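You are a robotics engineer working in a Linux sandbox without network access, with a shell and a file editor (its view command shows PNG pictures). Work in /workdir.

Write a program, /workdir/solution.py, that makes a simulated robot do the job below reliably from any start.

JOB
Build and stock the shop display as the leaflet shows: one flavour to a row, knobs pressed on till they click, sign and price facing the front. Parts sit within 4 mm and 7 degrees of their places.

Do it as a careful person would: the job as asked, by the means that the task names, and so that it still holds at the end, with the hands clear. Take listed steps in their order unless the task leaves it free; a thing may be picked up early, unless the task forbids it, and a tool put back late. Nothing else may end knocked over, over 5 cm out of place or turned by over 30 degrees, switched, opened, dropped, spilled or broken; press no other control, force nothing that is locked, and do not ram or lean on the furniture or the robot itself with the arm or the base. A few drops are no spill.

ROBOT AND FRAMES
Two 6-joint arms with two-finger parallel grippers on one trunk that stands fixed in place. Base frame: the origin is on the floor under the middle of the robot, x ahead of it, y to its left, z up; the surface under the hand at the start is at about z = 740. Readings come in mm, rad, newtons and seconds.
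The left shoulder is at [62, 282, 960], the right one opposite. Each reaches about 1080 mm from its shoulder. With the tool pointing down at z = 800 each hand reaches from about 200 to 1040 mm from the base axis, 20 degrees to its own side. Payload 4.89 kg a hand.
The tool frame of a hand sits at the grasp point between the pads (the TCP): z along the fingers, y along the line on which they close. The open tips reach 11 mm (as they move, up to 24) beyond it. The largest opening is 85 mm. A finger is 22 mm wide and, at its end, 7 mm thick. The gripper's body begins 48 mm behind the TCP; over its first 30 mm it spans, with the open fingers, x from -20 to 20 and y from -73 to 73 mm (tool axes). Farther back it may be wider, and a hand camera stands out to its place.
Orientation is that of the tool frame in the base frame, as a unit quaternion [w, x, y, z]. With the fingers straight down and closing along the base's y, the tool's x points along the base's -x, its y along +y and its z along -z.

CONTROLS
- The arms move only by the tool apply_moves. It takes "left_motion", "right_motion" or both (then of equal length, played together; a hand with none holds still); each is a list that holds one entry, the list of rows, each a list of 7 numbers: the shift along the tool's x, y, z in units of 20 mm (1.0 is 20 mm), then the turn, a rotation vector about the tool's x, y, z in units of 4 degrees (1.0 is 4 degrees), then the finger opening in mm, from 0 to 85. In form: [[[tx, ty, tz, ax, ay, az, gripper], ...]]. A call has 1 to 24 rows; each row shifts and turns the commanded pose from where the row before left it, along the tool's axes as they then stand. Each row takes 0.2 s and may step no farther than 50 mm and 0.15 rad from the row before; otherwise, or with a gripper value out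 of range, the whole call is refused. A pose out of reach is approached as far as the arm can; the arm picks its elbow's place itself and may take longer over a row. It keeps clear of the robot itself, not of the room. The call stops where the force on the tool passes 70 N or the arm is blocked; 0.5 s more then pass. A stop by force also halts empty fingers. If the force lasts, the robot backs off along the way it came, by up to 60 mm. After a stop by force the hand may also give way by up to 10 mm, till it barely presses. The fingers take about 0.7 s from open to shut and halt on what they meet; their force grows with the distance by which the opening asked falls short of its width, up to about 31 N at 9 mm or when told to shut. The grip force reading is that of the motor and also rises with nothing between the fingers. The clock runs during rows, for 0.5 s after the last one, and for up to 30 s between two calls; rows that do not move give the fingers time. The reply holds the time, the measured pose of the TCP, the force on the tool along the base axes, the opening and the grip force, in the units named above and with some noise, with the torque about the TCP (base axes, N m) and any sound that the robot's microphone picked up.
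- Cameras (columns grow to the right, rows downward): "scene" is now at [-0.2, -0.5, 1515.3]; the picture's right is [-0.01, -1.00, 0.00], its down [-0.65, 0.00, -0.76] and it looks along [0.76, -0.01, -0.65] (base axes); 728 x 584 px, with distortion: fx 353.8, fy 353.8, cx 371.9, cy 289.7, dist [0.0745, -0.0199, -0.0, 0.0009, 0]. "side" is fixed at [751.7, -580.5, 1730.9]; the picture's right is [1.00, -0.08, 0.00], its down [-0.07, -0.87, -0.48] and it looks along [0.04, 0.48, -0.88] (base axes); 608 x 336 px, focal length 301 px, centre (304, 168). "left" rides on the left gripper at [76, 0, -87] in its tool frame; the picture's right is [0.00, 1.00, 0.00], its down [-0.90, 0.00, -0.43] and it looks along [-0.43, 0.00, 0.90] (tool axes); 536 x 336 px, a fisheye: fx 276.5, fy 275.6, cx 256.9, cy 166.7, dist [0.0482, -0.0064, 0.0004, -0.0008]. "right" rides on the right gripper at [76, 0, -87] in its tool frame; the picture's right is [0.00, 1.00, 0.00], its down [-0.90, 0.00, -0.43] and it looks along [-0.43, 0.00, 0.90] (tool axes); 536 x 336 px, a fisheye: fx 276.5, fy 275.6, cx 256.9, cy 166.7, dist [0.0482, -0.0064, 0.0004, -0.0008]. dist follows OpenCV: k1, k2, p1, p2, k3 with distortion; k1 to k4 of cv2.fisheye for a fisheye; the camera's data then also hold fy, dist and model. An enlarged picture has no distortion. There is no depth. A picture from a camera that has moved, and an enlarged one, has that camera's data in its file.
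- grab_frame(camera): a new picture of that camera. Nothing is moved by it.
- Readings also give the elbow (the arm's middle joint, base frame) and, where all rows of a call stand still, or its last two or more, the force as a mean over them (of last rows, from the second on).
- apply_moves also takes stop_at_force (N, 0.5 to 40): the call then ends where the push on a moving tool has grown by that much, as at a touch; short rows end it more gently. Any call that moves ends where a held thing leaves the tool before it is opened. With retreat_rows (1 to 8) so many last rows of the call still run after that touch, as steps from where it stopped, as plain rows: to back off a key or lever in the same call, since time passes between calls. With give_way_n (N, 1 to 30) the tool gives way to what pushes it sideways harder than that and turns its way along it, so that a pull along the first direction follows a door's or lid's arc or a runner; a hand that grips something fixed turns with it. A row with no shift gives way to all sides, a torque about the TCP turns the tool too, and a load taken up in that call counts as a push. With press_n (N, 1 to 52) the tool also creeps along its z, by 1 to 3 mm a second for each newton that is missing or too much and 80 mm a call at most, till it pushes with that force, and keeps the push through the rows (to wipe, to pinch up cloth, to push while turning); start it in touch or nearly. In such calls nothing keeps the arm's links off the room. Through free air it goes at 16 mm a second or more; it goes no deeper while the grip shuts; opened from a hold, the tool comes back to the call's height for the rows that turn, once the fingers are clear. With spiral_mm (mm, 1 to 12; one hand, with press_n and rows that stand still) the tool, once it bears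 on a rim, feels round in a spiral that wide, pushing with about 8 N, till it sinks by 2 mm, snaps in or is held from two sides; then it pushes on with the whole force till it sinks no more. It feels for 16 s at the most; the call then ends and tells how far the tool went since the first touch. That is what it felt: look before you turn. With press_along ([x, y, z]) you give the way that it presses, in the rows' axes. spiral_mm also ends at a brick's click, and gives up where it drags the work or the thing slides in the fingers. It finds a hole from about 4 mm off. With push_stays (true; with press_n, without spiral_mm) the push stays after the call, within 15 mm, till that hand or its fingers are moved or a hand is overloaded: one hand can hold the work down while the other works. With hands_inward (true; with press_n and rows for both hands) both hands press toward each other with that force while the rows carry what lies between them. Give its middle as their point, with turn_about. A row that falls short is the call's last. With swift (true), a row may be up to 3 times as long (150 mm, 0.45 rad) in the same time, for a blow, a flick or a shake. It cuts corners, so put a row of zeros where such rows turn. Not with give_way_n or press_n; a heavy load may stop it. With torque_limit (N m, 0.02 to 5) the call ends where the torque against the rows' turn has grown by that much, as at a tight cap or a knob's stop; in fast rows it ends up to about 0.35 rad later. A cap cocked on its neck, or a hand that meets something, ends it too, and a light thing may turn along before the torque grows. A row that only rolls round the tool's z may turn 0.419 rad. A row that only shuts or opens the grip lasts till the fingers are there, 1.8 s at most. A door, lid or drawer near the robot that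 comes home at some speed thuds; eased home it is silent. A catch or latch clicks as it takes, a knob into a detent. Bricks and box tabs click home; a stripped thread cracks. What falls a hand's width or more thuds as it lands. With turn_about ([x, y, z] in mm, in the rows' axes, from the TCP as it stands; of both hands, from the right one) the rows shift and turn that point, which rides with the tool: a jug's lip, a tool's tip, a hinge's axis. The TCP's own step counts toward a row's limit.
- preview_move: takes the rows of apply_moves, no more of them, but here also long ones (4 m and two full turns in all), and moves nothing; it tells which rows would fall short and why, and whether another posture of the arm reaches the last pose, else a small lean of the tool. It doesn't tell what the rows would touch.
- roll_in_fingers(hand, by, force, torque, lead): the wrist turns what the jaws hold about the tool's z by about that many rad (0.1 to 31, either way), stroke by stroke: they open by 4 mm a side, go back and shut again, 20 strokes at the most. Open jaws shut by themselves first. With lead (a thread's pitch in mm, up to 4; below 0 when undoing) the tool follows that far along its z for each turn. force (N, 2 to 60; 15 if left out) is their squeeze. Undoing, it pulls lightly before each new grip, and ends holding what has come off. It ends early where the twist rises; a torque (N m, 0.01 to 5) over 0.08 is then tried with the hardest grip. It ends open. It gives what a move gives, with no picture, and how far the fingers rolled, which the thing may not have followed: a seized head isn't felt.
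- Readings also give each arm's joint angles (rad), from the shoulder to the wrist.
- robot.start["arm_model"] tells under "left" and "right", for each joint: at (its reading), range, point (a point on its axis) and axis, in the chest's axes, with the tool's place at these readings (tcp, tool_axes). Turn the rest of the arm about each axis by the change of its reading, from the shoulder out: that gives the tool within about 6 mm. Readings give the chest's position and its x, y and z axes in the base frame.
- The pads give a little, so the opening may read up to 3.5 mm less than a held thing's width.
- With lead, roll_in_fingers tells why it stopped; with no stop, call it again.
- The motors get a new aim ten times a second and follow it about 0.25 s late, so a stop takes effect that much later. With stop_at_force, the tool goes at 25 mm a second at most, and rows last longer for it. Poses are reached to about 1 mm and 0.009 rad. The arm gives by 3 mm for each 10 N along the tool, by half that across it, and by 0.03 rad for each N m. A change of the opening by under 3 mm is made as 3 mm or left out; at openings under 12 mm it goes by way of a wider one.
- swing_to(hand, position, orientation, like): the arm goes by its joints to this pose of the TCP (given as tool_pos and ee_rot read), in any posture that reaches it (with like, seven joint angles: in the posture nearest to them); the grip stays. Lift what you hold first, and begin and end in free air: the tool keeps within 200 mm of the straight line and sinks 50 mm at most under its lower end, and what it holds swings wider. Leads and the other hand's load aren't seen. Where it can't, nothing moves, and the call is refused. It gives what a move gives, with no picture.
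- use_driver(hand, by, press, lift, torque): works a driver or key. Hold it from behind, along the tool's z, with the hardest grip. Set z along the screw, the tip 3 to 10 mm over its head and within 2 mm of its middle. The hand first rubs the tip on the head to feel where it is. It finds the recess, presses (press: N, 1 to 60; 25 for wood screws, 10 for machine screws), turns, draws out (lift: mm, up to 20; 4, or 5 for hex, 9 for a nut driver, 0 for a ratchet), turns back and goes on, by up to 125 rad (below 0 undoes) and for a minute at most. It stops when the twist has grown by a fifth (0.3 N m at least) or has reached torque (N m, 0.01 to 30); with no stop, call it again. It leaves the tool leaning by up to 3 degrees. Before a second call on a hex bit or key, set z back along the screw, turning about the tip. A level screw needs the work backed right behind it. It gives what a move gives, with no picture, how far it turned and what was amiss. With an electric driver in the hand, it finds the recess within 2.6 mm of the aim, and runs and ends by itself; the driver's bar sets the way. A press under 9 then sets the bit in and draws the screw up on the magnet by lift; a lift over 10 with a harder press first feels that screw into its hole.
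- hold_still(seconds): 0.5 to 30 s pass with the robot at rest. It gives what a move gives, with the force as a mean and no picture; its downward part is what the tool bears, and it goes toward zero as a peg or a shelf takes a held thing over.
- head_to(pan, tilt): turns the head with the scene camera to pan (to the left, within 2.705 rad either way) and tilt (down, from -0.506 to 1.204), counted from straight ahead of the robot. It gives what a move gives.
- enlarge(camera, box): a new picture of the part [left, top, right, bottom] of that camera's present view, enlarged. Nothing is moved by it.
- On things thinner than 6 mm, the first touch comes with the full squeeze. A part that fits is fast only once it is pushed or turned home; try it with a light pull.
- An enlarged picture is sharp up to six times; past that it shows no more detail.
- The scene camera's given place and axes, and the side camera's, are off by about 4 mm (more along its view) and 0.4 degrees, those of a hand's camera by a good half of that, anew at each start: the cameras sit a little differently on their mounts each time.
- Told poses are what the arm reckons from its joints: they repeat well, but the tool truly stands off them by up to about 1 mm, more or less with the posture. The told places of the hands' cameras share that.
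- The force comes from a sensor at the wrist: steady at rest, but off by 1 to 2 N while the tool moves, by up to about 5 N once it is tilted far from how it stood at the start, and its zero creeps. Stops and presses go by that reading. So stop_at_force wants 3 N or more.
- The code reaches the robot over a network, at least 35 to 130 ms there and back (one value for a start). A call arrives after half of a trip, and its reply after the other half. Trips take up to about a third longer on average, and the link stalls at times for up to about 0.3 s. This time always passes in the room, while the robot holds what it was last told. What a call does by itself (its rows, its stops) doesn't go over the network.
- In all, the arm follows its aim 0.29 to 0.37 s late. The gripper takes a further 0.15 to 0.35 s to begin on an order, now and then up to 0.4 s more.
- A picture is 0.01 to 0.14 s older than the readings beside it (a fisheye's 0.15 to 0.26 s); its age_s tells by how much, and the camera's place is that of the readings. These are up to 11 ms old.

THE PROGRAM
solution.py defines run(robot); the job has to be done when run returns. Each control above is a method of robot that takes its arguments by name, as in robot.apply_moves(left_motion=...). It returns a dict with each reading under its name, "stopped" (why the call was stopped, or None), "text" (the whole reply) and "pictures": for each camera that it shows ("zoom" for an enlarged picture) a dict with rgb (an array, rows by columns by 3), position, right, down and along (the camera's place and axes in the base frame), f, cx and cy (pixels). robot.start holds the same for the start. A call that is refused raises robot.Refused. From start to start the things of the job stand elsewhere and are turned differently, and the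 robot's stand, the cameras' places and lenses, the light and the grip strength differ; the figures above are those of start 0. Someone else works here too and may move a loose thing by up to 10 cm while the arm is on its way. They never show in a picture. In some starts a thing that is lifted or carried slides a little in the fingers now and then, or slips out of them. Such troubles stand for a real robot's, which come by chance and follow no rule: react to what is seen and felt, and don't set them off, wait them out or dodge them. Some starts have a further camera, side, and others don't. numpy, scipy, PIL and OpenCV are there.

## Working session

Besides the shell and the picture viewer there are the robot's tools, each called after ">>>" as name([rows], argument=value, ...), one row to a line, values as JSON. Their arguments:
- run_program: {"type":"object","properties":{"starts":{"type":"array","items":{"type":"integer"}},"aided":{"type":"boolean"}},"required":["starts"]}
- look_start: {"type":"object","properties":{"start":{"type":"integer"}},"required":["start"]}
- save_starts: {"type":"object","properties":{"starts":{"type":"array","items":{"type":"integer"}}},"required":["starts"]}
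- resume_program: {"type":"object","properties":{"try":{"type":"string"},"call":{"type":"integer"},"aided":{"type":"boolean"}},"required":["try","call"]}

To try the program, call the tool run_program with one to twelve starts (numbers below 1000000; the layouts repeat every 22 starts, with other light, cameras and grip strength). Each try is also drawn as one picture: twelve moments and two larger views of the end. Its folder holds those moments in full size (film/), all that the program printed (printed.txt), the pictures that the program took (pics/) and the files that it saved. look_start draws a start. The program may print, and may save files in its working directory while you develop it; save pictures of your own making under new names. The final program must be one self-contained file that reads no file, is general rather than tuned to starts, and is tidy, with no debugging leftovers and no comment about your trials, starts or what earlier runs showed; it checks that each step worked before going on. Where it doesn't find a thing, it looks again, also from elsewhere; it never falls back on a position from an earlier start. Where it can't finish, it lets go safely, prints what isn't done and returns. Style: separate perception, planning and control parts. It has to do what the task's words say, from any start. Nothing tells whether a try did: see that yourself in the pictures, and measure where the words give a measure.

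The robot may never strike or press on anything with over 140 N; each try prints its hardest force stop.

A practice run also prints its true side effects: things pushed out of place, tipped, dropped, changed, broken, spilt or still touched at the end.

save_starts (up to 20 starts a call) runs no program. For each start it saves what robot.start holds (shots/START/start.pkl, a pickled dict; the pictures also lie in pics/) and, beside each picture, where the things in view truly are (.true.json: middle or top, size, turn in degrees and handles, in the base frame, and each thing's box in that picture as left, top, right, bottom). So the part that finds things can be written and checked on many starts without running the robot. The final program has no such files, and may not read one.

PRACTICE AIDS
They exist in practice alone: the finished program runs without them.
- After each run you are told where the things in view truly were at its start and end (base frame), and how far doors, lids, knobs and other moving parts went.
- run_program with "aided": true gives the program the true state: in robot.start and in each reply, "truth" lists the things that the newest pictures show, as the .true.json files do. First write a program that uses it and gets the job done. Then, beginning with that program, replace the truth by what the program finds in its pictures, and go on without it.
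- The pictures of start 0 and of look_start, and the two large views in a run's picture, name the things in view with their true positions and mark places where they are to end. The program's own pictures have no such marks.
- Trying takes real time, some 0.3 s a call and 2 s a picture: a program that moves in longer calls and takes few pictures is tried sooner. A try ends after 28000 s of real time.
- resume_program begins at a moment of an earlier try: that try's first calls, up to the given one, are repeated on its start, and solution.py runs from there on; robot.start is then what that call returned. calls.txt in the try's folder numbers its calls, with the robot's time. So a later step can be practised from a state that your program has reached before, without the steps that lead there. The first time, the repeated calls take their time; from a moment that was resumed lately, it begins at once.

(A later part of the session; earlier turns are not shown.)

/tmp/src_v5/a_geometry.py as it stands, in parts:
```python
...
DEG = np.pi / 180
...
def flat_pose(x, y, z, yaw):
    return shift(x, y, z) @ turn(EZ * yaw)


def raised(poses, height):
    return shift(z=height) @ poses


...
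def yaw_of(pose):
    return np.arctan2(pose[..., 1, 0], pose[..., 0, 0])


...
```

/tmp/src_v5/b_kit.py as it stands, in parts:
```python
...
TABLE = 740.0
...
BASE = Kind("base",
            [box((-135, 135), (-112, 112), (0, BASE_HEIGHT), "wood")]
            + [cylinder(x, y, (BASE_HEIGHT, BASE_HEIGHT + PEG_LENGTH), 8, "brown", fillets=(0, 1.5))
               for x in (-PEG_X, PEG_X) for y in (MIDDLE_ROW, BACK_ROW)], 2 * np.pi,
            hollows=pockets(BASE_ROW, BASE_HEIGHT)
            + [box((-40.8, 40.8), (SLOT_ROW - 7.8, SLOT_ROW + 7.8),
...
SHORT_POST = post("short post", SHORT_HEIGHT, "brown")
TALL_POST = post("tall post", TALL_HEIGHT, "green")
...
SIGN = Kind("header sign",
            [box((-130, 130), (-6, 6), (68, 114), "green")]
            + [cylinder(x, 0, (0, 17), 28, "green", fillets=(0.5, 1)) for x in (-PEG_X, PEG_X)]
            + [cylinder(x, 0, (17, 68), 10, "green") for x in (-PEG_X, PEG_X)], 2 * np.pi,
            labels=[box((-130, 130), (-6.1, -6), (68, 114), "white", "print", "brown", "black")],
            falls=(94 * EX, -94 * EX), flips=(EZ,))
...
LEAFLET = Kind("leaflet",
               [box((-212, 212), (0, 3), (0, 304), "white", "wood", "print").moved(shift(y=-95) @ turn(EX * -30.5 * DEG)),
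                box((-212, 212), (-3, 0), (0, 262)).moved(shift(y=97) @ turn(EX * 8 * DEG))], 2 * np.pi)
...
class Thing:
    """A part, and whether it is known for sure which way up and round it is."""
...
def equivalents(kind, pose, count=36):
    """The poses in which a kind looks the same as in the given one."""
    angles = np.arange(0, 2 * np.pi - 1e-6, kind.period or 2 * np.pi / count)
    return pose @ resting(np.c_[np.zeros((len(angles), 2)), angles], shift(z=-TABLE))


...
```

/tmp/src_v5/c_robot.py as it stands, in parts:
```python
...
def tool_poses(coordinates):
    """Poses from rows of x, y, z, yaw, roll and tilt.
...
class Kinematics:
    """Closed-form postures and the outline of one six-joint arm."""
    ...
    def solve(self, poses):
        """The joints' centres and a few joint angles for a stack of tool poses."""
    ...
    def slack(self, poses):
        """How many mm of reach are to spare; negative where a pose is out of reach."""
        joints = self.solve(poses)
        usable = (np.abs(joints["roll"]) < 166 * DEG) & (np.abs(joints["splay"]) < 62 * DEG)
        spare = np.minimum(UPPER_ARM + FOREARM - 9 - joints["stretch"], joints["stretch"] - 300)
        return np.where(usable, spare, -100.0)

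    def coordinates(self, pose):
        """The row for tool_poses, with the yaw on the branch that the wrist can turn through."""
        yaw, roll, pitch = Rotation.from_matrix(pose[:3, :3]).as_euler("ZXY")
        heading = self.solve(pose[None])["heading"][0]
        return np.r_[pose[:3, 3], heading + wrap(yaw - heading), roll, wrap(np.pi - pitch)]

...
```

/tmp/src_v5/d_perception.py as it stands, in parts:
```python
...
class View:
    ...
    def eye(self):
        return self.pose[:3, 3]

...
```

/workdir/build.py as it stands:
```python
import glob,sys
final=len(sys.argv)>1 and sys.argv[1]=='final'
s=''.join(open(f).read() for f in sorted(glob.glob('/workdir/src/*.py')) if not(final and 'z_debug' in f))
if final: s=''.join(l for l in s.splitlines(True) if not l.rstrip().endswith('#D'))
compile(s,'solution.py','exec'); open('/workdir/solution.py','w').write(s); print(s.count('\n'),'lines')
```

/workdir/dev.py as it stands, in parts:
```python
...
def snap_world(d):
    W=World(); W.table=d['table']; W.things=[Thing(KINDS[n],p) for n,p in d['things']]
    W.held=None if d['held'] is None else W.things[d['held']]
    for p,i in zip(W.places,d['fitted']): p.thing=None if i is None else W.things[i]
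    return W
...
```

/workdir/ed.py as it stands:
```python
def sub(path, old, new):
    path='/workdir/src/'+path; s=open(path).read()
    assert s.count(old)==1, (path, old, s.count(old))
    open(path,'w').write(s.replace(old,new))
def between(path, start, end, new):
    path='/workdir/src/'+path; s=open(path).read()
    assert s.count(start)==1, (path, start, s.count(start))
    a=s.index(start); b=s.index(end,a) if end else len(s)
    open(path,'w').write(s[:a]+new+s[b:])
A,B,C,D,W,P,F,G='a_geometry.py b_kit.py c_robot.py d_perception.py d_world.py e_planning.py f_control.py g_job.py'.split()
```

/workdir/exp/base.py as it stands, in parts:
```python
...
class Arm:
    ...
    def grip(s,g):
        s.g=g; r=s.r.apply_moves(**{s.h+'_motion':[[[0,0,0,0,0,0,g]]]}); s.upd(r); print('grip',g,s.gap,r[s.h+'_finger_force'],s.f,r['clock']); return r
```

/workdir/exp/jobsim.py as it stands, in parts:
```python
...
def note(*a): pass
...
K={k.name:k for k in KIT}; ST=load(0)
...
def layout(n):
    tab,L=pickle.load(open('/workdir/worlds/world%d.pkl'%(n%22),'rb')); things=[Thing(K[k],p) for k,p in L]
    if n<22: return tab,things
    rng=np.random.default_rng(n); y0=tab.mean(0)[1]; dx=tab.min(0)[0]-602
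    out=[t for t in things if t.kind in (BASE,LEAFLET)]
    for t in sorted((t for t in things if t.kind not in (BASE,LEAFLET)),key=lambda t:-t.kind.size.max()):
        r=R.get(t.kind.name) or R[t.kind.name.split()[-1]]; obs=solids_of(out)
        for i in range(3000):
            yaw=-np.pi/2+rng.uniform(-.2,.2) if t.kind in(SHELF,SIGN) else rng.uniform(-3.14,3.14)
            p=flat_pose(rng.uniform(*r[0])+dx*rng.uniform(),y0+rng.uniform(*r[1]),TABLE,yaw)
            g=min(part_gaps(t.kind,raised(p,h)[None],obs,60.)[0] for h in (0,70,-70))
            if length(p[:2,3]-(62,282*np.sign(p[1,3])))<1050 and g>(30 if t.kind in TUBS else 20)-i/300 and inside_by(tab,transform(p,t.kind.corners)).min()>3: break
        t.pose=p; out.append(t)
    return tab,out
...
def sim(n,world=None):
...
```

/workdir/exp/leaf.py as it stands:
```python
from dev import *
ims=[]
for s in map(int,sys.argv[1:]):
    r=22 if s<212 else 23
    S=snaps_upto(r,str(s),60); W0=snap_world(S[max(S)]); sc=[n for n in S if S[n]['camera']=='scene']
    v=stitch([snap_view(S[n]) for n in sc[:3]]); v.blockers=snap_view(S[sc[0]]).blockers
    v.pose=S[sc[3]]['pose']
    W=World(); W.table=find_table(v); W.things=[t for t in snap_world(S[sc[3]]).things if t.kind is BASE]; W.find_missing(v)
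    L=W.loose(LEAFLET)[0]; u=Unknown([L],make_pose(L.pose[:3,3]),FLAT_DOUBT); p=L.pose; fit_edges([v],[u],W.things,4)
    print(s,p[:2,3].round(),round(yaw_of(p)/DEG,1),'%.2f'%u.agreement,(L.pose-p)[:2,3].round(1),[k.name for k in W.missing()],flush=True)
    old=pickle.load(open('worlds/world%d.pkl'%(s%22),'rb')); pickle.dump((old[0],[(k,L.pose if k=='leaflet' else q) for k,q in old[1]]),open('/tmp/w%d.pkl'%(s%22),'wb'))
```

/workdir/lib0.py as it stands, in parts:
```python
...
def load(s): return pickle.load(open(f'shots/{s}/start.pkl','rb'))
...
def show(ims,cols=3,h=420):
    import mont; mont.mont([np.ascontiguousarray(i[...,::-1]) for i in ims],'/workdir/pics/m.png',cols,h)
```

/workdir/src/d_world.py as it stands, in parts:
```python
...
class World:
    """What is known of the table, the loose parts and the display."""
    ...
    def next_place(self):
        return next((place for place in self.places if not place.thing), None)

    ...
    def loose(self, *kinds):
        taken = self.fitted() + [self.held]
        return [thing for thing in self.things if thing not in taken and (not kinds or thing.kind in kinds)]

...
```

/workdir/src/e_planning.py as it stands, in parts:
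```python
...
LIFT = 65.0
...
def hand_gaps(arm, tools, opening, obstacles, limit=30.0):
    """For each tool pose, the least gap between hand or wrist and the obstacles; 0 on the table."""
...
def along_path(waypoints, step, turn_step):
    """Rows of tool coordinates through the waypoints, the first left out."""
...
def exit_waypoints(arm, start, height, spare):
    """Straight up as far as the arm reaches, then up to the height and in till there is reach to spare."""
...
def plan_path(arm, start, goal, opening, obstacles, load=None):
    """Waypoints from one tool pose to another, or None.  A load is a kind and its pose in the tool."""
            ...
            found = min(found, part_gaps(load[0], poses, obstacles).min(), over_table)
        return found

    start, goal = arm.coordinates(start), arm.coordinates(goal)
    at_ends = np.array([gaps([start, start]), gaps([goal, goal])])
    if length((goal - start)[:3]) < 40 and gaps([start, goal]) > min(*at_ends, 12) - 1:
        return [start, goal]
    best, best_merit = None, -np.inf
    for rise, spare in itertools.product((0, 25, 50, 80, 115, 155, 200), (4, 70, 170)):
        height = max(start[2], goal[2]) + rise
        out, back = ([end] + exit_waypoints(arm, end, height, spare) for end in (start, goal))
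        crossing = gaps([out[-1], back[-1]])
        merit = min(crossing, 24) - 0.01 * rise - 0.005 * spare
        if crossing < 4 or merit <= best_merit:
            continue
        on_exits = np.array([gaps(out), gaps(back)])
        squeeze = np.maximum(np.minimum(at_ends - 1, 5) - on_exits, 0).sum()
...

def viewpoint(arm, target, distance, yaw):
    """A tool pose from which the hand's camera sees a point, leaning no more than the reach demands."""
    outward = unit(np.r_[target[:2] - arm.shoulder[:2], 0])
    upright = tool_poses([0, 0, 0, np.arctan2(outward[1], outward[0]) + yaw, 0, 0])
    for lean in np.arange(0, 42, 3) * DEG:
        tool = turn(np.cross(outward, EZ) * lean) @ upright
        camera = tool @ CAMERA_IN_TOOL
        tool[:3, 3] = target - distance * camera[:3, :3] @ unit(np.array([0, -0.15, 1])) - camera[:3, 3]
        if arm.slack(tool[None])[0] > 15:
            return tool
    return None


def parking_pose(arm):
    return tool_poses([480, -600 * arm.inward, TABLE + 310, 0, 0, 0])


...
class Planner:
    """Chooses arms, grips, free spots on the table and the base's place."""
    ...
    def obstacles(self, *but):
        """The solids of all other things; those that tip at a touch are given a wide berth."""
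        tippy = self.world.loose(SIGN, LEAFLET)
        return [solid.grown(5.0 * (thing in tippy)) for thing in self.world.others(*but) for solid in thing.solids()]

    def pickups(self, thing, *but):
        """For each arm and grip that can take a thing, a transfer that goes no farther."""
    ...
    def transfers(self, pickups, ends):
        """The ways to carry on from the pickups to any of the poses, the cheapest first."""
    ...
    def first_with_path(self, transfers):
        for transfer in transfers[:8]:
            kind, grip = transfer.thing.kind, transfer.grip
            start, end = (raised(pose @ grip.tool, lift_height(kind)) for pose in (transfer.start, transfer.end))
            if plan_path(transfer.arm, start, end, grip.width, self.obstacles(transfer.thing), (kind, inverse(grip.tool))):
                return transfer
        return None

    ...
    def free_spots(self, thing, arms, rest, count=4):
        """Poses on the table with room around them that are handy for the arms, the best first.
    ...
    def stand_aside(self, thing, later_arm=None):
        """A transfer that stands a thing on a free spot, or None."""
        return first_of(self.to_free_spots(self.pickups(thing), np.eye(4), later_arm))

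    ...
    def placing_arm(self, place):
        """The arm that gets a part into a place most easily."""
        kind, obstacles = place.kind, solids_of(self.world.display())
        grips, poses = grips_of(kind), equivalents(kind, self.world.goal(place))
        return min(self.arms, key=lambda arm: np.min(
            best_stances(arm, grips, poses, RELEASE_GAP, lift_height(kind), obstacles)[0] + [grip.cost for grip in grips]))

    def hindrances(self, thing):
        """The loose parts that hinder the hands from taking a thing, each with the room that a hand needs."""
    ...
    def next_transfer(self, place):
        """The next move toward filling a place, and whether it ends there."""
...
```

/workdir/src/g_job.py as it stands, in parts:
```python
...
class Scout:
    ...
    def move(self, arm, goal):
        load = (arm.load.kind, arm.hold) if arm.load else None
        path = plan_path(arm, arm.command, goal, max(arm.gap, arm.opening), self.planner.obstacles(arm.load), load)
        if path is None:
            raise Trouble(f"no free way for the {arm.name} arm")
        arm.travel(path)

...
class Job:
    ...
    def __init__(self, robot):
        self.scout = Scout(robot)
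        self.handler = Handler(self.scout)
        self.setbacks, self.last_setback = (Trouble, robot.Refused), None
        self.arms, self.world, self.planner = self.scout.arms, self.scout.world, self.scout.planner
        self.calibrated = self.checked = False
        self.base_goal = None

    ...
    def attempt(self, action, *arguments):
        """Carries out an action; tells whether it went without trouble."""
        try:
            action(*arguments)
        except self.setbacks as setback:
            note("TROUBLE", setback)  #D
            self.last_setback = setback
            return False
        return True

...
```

```bash
cd /workdir && sed -i 's/snaps_upto(r,str(s),60)/snaps_upto(r,str(s),330)/; s/W.things=\[t for t in snap_world(S\[sc\[3\]\]).things if t.kind is BASE\]; //' exp/leaf.py && python3 exp/leaf.py $(seq 202 221); cat /tmp/js1.txt | grep -c ok; grep FAIL /tmp/js1.txt | cut -c1-200
python3 - <<'EOF'
from dev import *
W=snap_world(pickle.load(open('/tmp/fail102.pkl','rb'))); st=load(0); arms=[Kinematics(n,st) for n in('left','right')]; P=Planner(W,arms)
t,f=P.next_transfer(W.next_place()); a=t.arm
print(f,t.thing.kind.name,t.thing.pose[:2,3],t.cost,a.name,a.coordinates(t.start@t.grip.tool)[3:]/DEG)
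goal=raised(t.start@t.grip.tool,LIFT); obs=P.obstacles()
print(hand_gaps(a,goal[None],36,obs),a.slack(goal[None]))
g=a.coordinates(goal); s=a.coordinates(parking_pose(a))
for rise,spare in itertools.product((0,115),(4,70,170)):
    h=max(s[2],g[2])+rise; out,back=(exit_waypoints(a,e,h,spare) for e in (s,g))
    def gp(w):
        T=tool_poses(np.vstack([w[0],along_path(w,12,.07)])); return round(a.slack(T[1:]).min()),round(hand_gaps(a,T,36,obs).min(),1)
    print(rise,spare,gp([s]+out),gp([out[1],back[1]]),gp([g]+back),np.round(back)[:,:3].ravel())
EOF
```

```text
202 [1147.  -14.] -96.3 0.98 [ 0. -0.] ['short post']
203 [1147.  -17.] -93.2 0.94 [-0.1  0. ] []
204 [1181.   67.] -95.0 0.87 [-0. -0.] ['short post']
205 [1145.  -78.] -82.9 0.92 [-0.1 -0. ] []
206 [1135.   10.] -87.1 0.93 [0. 0.] []
207 [1134. -143.] -90.5 0.94 [ 0.1 -0. ] ['short post']
208 [1158.  -56.] -87.7 0.94 [0. 0.] ['short post']
209 [1138.    2.] -93.3 0.93 [ 0. -0.] []
210 [1118.   19.] -89.9 0.89 [-0. -0.] []
211 [1171.   53.] -94.8 0.96 [0. 0.] []
212 [1137.   53.] -85.6 0.88 [0.1 0. ] ['tall post', 'short post']
213 [1142.  104.] -92.2 0.96 [0. 0.] []
214 [1123.   31.] -88.0 0.88 [0. 0.] ['short post']
215 [1143.   33.] -83.8 0.94 [ 0. -0.] []
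216 [1164. -136.] -84.9 0.89 [ 0.1 -0.1] ['short post']
217 [1152. -156.] -91.4 0.93 [0. 0.] ['short post']
10
102 FAIL 9s B ...!no free way for the right arm !no free way for the right arm !no free way for the right arm !no free way for the right arm !no free way for the right arm !no free way for the right a
False short post [1101.83296031 -365.63826665] 6.590894842760479 right [-155.72714738    0.          -40.        ]
[25.110609] [10.93495217]
0 4 (173, np.float64(30.0)) (5, np.float64(30.0)) (2, np.float64(25.1)) [1091. -371.  952. 1067. -372. 1050.]
0 70 (173, np.float64(30.0)) (75, np.float64(30.0)) (2, np.float64(25.1)) [1091. -371.  952.  995. -375. 1050.]
0 170 (173, np.float64(30.0)) (156, np.float64(30.0)) (2, np.float64(25.1)) [1091. -371.  952.  891. -380. 1050.]
115 4 (181, np.float64(30.0)) (11, np.float64(30.0)) (2, np.float64(25.1)) [1091. -371.  954. 1019. -374. 1165.]
115 70 (181, np.float64(30.0)) (65, np.float64(30.0)) (2, np.float64(25.1)) [1091. -371.  954.  947. -377. 1165.]
115 170 (181, np.float64(30.0)) (115, np.float64(30.0)) (2, np.float64(25.1)) [1091. -371.  954.  835. -383. 1165.]Traceback (most recent call last):
  File "/workdir/exp/leaf.py", line 8, in <module>
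    W=World(); W.table=find_table(v); W.find_missing(v)
                       ~~~~~~~~~~^^^
  File "/workdir/src/d_perception.py", line 115, in find_table
    mask = (view.chances["table"] > 0.6) & ~view.outline(view.blockers, 15)
            ^^^^^^^^^^^^
    val = self.func(instance)
  File "/workdir/src/d_perception.py", line 45, in chances
    relative = (self.features - self.tone) / COLOUR_SPREAD
                ~~~~~~~~~~~~~~^~~~~~~~~~~
TypeError: unsupported operand type(s) for -: 'float' and 'NoneType'
```

```bash
cd /workdir && sed -i 's/v.pose=S\[sc\[3\]\]\[.pose.\]/&; v.tone=S[sc[1]]["tone"] if v.tone is None else v.tone/' exp/leaf.py && python3 exp/leaf.py 218 219 220 221; for i in $(seq 0 21); do [ -f /tmp/w$i.pkl ] && cp /tmp/w$i.pkl worlds/world$i.pkl; done
PAT=2 python3 - <<'EOF'
from exp.jobsim import *
job=sim(102); W=job.world; P=job.planner; P.tried.clear()
t,f=P.next_transfer(W.next_place()); a=t.arm
goal=raised(t.start@t.grip.tool,LIFT); obs=P.obstacles()
g=a.coordinates(goal); s=a.coordinates(a.command); print(s,g,a.slack(a.command[None]))
for rise,spare in itertools.product((0,115),(4,70,170)):
    h=max(s[2],g[2])+rise; out,back=(exit_waypoints(a,e,h,spare) for e in (s,g))
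    def gp(w):
        T=tool_poses(np.vstack([w[0],along_path(w,12,.07)])); j=a.solve(T); return round(a.slack(T[1:]).min()),round(hand_gaps(a,T,36,obs).min(),1),round(np.abs(j['roll']).max()/DEG)
    print(rise,spare,gp([s]+out),gp([out[1],back[1]]),gp([g]+back),np.round(back)[:,:3].ravel())
EOF
cat /tmp/js1.txt | grep -c ok; grep FAIL /tmp/js1.txt | cut -c1-200
```

```text
218 [1162.  -21.] -94.1 0.96 [-0. -0.] ['short post']
219 [1125.  -17.] -89.4 0.95 [ 0. -0.] []
220 [1132.  104.] -88.1 0.93 [0. 0.] []
221 [1167.  -74.] -96.0 0.93 [ 0. -0.] ['short post']
102 FAIL 3s B ...!no free way for the right arm
[ 7.91465295e+02  4.28444976e+01  8.58420980e+02  2.09106542e+00
  2.22044605e-16 -5.58505361e-01] [ 1.09099298e+03 -3.70526524e+02  8.34171361e+02 -2.71795146e+00
  0.00000000e+00 -6.98131701e-01] [30.47313801]
0 4 (30, np.float64(28.2), 87) (-155, np.float64(-11.3), 153) (10, np.float64(25.1), 153) [1091. -371.  858. 1091. -371.  858.]
0 70 (40, np.float64(23.9), 88) (-107, np.float64(-14.5), 152) (10, np.float64(8.9), 153) [1091. -371.  858. 1027. -374.  858.]
0 170 (42, np.float64(23.9), 88) (-10, np.float64(-11.1), 150) (10, np.float64(-14.0), 153) [1091. -371.  858.  931. -378.  858.]
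115 4 (7, np.float64(28.2), 87) (-177, np.float64(30.0), 153) (1, np.float64(25.1), 153) [1091. -371.  961. 1083. -371.  973.]
115 70 (7, np.float64(28.2), 88) (-113, np.float64(30.0), 152) (1, np.float64(25.1), 153) [1091. -371.  961. 1019. -374.  973.]
115 170 (7, np.float64(28.2), 88) (-16, np.float64(30.0), 150) (1, np.float64(25.1), 153) [1091. -371.  961.  915. -379.  973.]
13
102 FAIL 9s B ...!no free way for the right arm !no free way for the right arm !no free way for the right arm !no free way for the right arm !no free way for the right arm !no free way for the right a
```

```bash
cd /workdir && python3 - <<'EOF'
from ed import *
sub(P,"(4, 70, 170))","(4, 70, 170, 260))")
EOF
export OMP_NUM_THREADS=1 OPENBLAS_NUM_THREADS=1; python3 exp/jobsim.py l 102;  timeout 540 python3 exp/jobsim.py 200 300 > /tmp/js2.txt 2>&1; cat /tmp/js[12].txt | grep -c ok; grep -h 'FAIL\|!\|(' /tmp/js[12].txt | cut -c1-200
```

```text
102 FAIL 10s B ...!no free way for the right arm !no free way for the right arm !no free way for the right arm !no free way for the right arm !no free way for the right arm !no free way for the right arm !no free way for the right arm !no free way for the right arm !no free way for the right arm !no free way for the right arm !no free way for the right arm
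81
102 FAIL 9s B ...!no free way for the right arm !no free way for the right arm !no free way for the right arm !no free way for the right arm !no free way for the right arm !no free way for the right a
103 ok 28s ~browntu ~knob ~knob B .~headers ..~headers ..~knob !no way to get at the shelf ~headers ..............
222 FAIL 5s B ...!no way to get at the short post !no way to get at the short post !no way to get at the short post !no way to get at the short post !no way to get at the short post !no way to get at 
```

```bash
cd /workdir && PAT=2 python3 - <<'EOF'
from exp.jobsim import *
job=sim(102); W=job.world; P=job.planner; P.tried.clear()
t,f=P.next_transfer(W.next_place()); a=t.arm
goal=raised(t.start@t.grip.tool,LIFT); obs=P.obstacles()
g=a.coordinates(goal); s=a.coordinates(a.command)
for rise,spare in itertools.product((0,115,200),(170,260)):
    h=max(s[2],g[2])+rise; out,back=(exit_waypoints(a,e,h,spare) for e in (s,g))
    def gp(w):
        T=tool_poses(np.vstack([w[0],along_path(w,12,.07)])); j=a.solve(T); return round(a.slack(T[1:]).min()),round(hand_gaps(a,T,36,obs).min(),1),round(np.abs(j['roll']).max()/DEG)
    print(rise,spare,gp([s]+out),gp([out[1],back[1]]),gp([g]+back),np.round(out)[:,:3].ravel(),np.round(back)[:,:3].ravel())
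EOF
python3 - <<'EOF'
from exp.topview import *
ims=[]
for n in (102,222):
    W=snap_world(pickle.load(open('/tmp/fail%d.pkl'%n,'rb'))); ims.append(top(W,str(n)))
    print(n,[(t.kind.name,t.pose[:2,3].round(),round(yaw_of(t.pose)/DEG)) for t in W.loose(TALL_POST,SIGN,SHORT_POST,BASE,LEAFLET)])
show(ims,2,300)
EOF
```

```text
102 FAIL 3s B ...!no free way for the right arm
0 170 (42, np.float64(23.9), 88) (-10, np.float64(-11.1), 150) (10, np.float64(-14.0), 153) [791.  43. 858. 670. -34. 858.] [1091. -371.  858.  931. -378.  858.]
0 260 (30, np.float64(28.2), 87) (-155, np.float64(-11.3), 153) (10, np.float64(25.1), 153) [791.  43. 858. 791.  43. 858.] [1091. -371.  858. 1091. -371.  858.]
115 170 (7, np.float64(28.2), 88) (-16, np.float64(30.0), 150) (1, np.float64(25.1), 153) [791.  43. 973. 643. -51. 973.] [1091. -371.  961.  915. -379.  973.]
115 260 (7, np.float64(28.2), 87) (-180, np.float64(30.0), 153) (-2, np.float64(25.1), 153) [791.  43. 973. 791.  43. 973.] [1091. -371.  961. 1091. -371.  973.]
200 170 (3, np.float64(28.2), 88) (-19, np.float64(30.0), 150) (1, np.float64(25.1), 153) [ 791.   43.  986.  609.  -73. 1058.] [1091. -371.  956.  891. -380. 1058.]
200 260 (-21, np.float64(28.2), 87) (-206, np.float64(30.0), 153) (-21, np.float64(25.1), 153) [ 791.   43.  986.  791.   43. 1058.] [1091. -371.  956. 1091. -371. 1058.]
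102 [('base', array([781., -83.]), -90), ('leaflet', array([1137.,   53.]), -86), ('header sign', array([ 961., -382.]), -96), ('short post', array([1102., -366.]), -176)]
222 [('base', array([780., -89.]), -90), ('leaflet', array([1132.,  -71.]), -102), ('header sign', array([ 982., -497.]), -89), ('short post', array([1096., -274.]), -126)]
```

View /workdir/pics/m.png

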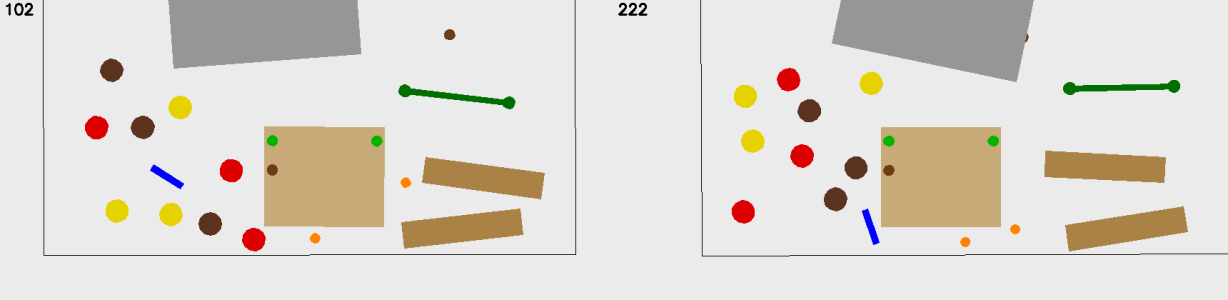

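```bash
cd /workdir && python3 - <<'EOF'
from ed import *
sub(P,"(4, 70, 170, 260))","(4, 70, 170))")
sub(P,'''def viewpoint(''','''def plan_route(arm, start, goal, *conditions):
    """The same, if need be by way of an upright pose high over the table."""
    if path := plan_path(arm, start, goal, *conditions):
        return path
    hub = tool_poses([700, -200 * arm.inward, TABLE + 300, 0, 0, 0])
    legs = [plan_path(arm, *ends, *conditions) for ends in ((start, hub), (hub, goal))]
    return legs[0] + legs[1][1:] if all(legs) else None


def viewpoint(''')
sub(G,"path = plan_path(arm, arm.command","path = plan_route(arm, arm.command")
EOF
sed -i 's/for h in (0,70,-70))/for h in (0,70,-70,140))/' exp/jobsim.py
export OMP_NUM_THREADS=1 OPENBLAS_NUM_THREADS=1; python3 - <<'EOF'
import dev
from exp.jobsim import *
d=pickle.load(open('/tmp/fail102.pkl','rb'))
W=World(); W.table=d['table']; W.things=[Thing(K[n],p) for n,p in d['things']]
for p,i in zip(W.places,d['fitted']): p.thing=None if i is None else W.things[i]
W.places[2].thing.pose=flat_pose(900,-200,TABLE,0); W.places[2].thing=None
sim(102,W)
EOF
cat /tmp/js[12].txt | grep -c ok; grep -h 'FAIL\|!\|(' /tmp/js[12].txt | cut -c1-200; python3 build.py
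```

```text
102 FAIL 6s B ~shortpo .!no way to get at the short post !no way to get at the short post !no way to get at the short post !no way to get at the short post !no way to get at the short post !no way to get at the short post
84
102 FAIL 9s B ...!no free way for the right arm !no free way for the right arm !no free way for the right arm !no free way for the right arm !no free way for the right arm !no free way for the right a
103 ok 28s ~browntu ~knob ~knob B .~headers ..~headers ..~knob !no way to get at the shelf ~headers ..............
222 FAIL 5s B ...!no way to get at the short post !no way to get at the short post !no way to get at the short post !no way to get at the short post !no way to get at the short post !no way to get at 
2668 lines
```

```bash
cd /workdir && python3 - <<'EOF'
from dev import *
W=snap_world(pickle.load(open('/tmp/fail102.pkl','rb'))); st=load(0); arms=[Kinematics(n,st) for n in('left','right')]; P=Planner(W,arms)
for t in W.loose(SHORT_POST):
    pk=P.pickups(t); print(t.pose[:2,3],len(pk),[round(p.cost,1) for p in pk],[ (o.kind.name,len(r)) for o,r in P.hindrances(t)])
    print(P.stand_aside(t,arms[1]) is not None,[s[:2,3] for s in P.free_spots(t,arms[1:],np.eye(4))],P.placing_arm(W.next_place()).name,W.next_place().name)
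    for s in P.free_spots(t,arms[1:],np.eye(4)): print([round(x.cost,1) for x in P.transfers(pk,equivalents(t.kind,s))])
EOF
```

```text
[ 900. -200.] 0 [] []
False [array([ 883.1829834 , -286.12719727]), array([ 883.1829834 , -342.12719727]), array([ 883.1829834 , -398.12719727]), array([ 869.1829834 , -454.12719727])] right right short post
[]
[]
[]
[]
```

```bash
cd /workdir && pkill -f jobsim; python3 - <<'EOF'
from ed import *
sub(P,"if plan_path(transfer.arm, start, end,","if plan_route(transfer.arm, start, end,")
sub(G,"self.setbacks, self.last_setback = (Trouble, robot.Refused), None","self.setbacks, self.last_setback = (Trouble, robot.Refused, ValueError, cv2.error), None")
sub(G,'''            note("TROUBLE", setback)  #D
''','''            note("TROUBLE", setback, "" if isinstance(setback, Trouble) else __import__("traceback").format_exc())  #D
''')
EOF
python3 build.py
```

```text
2668 lines
```

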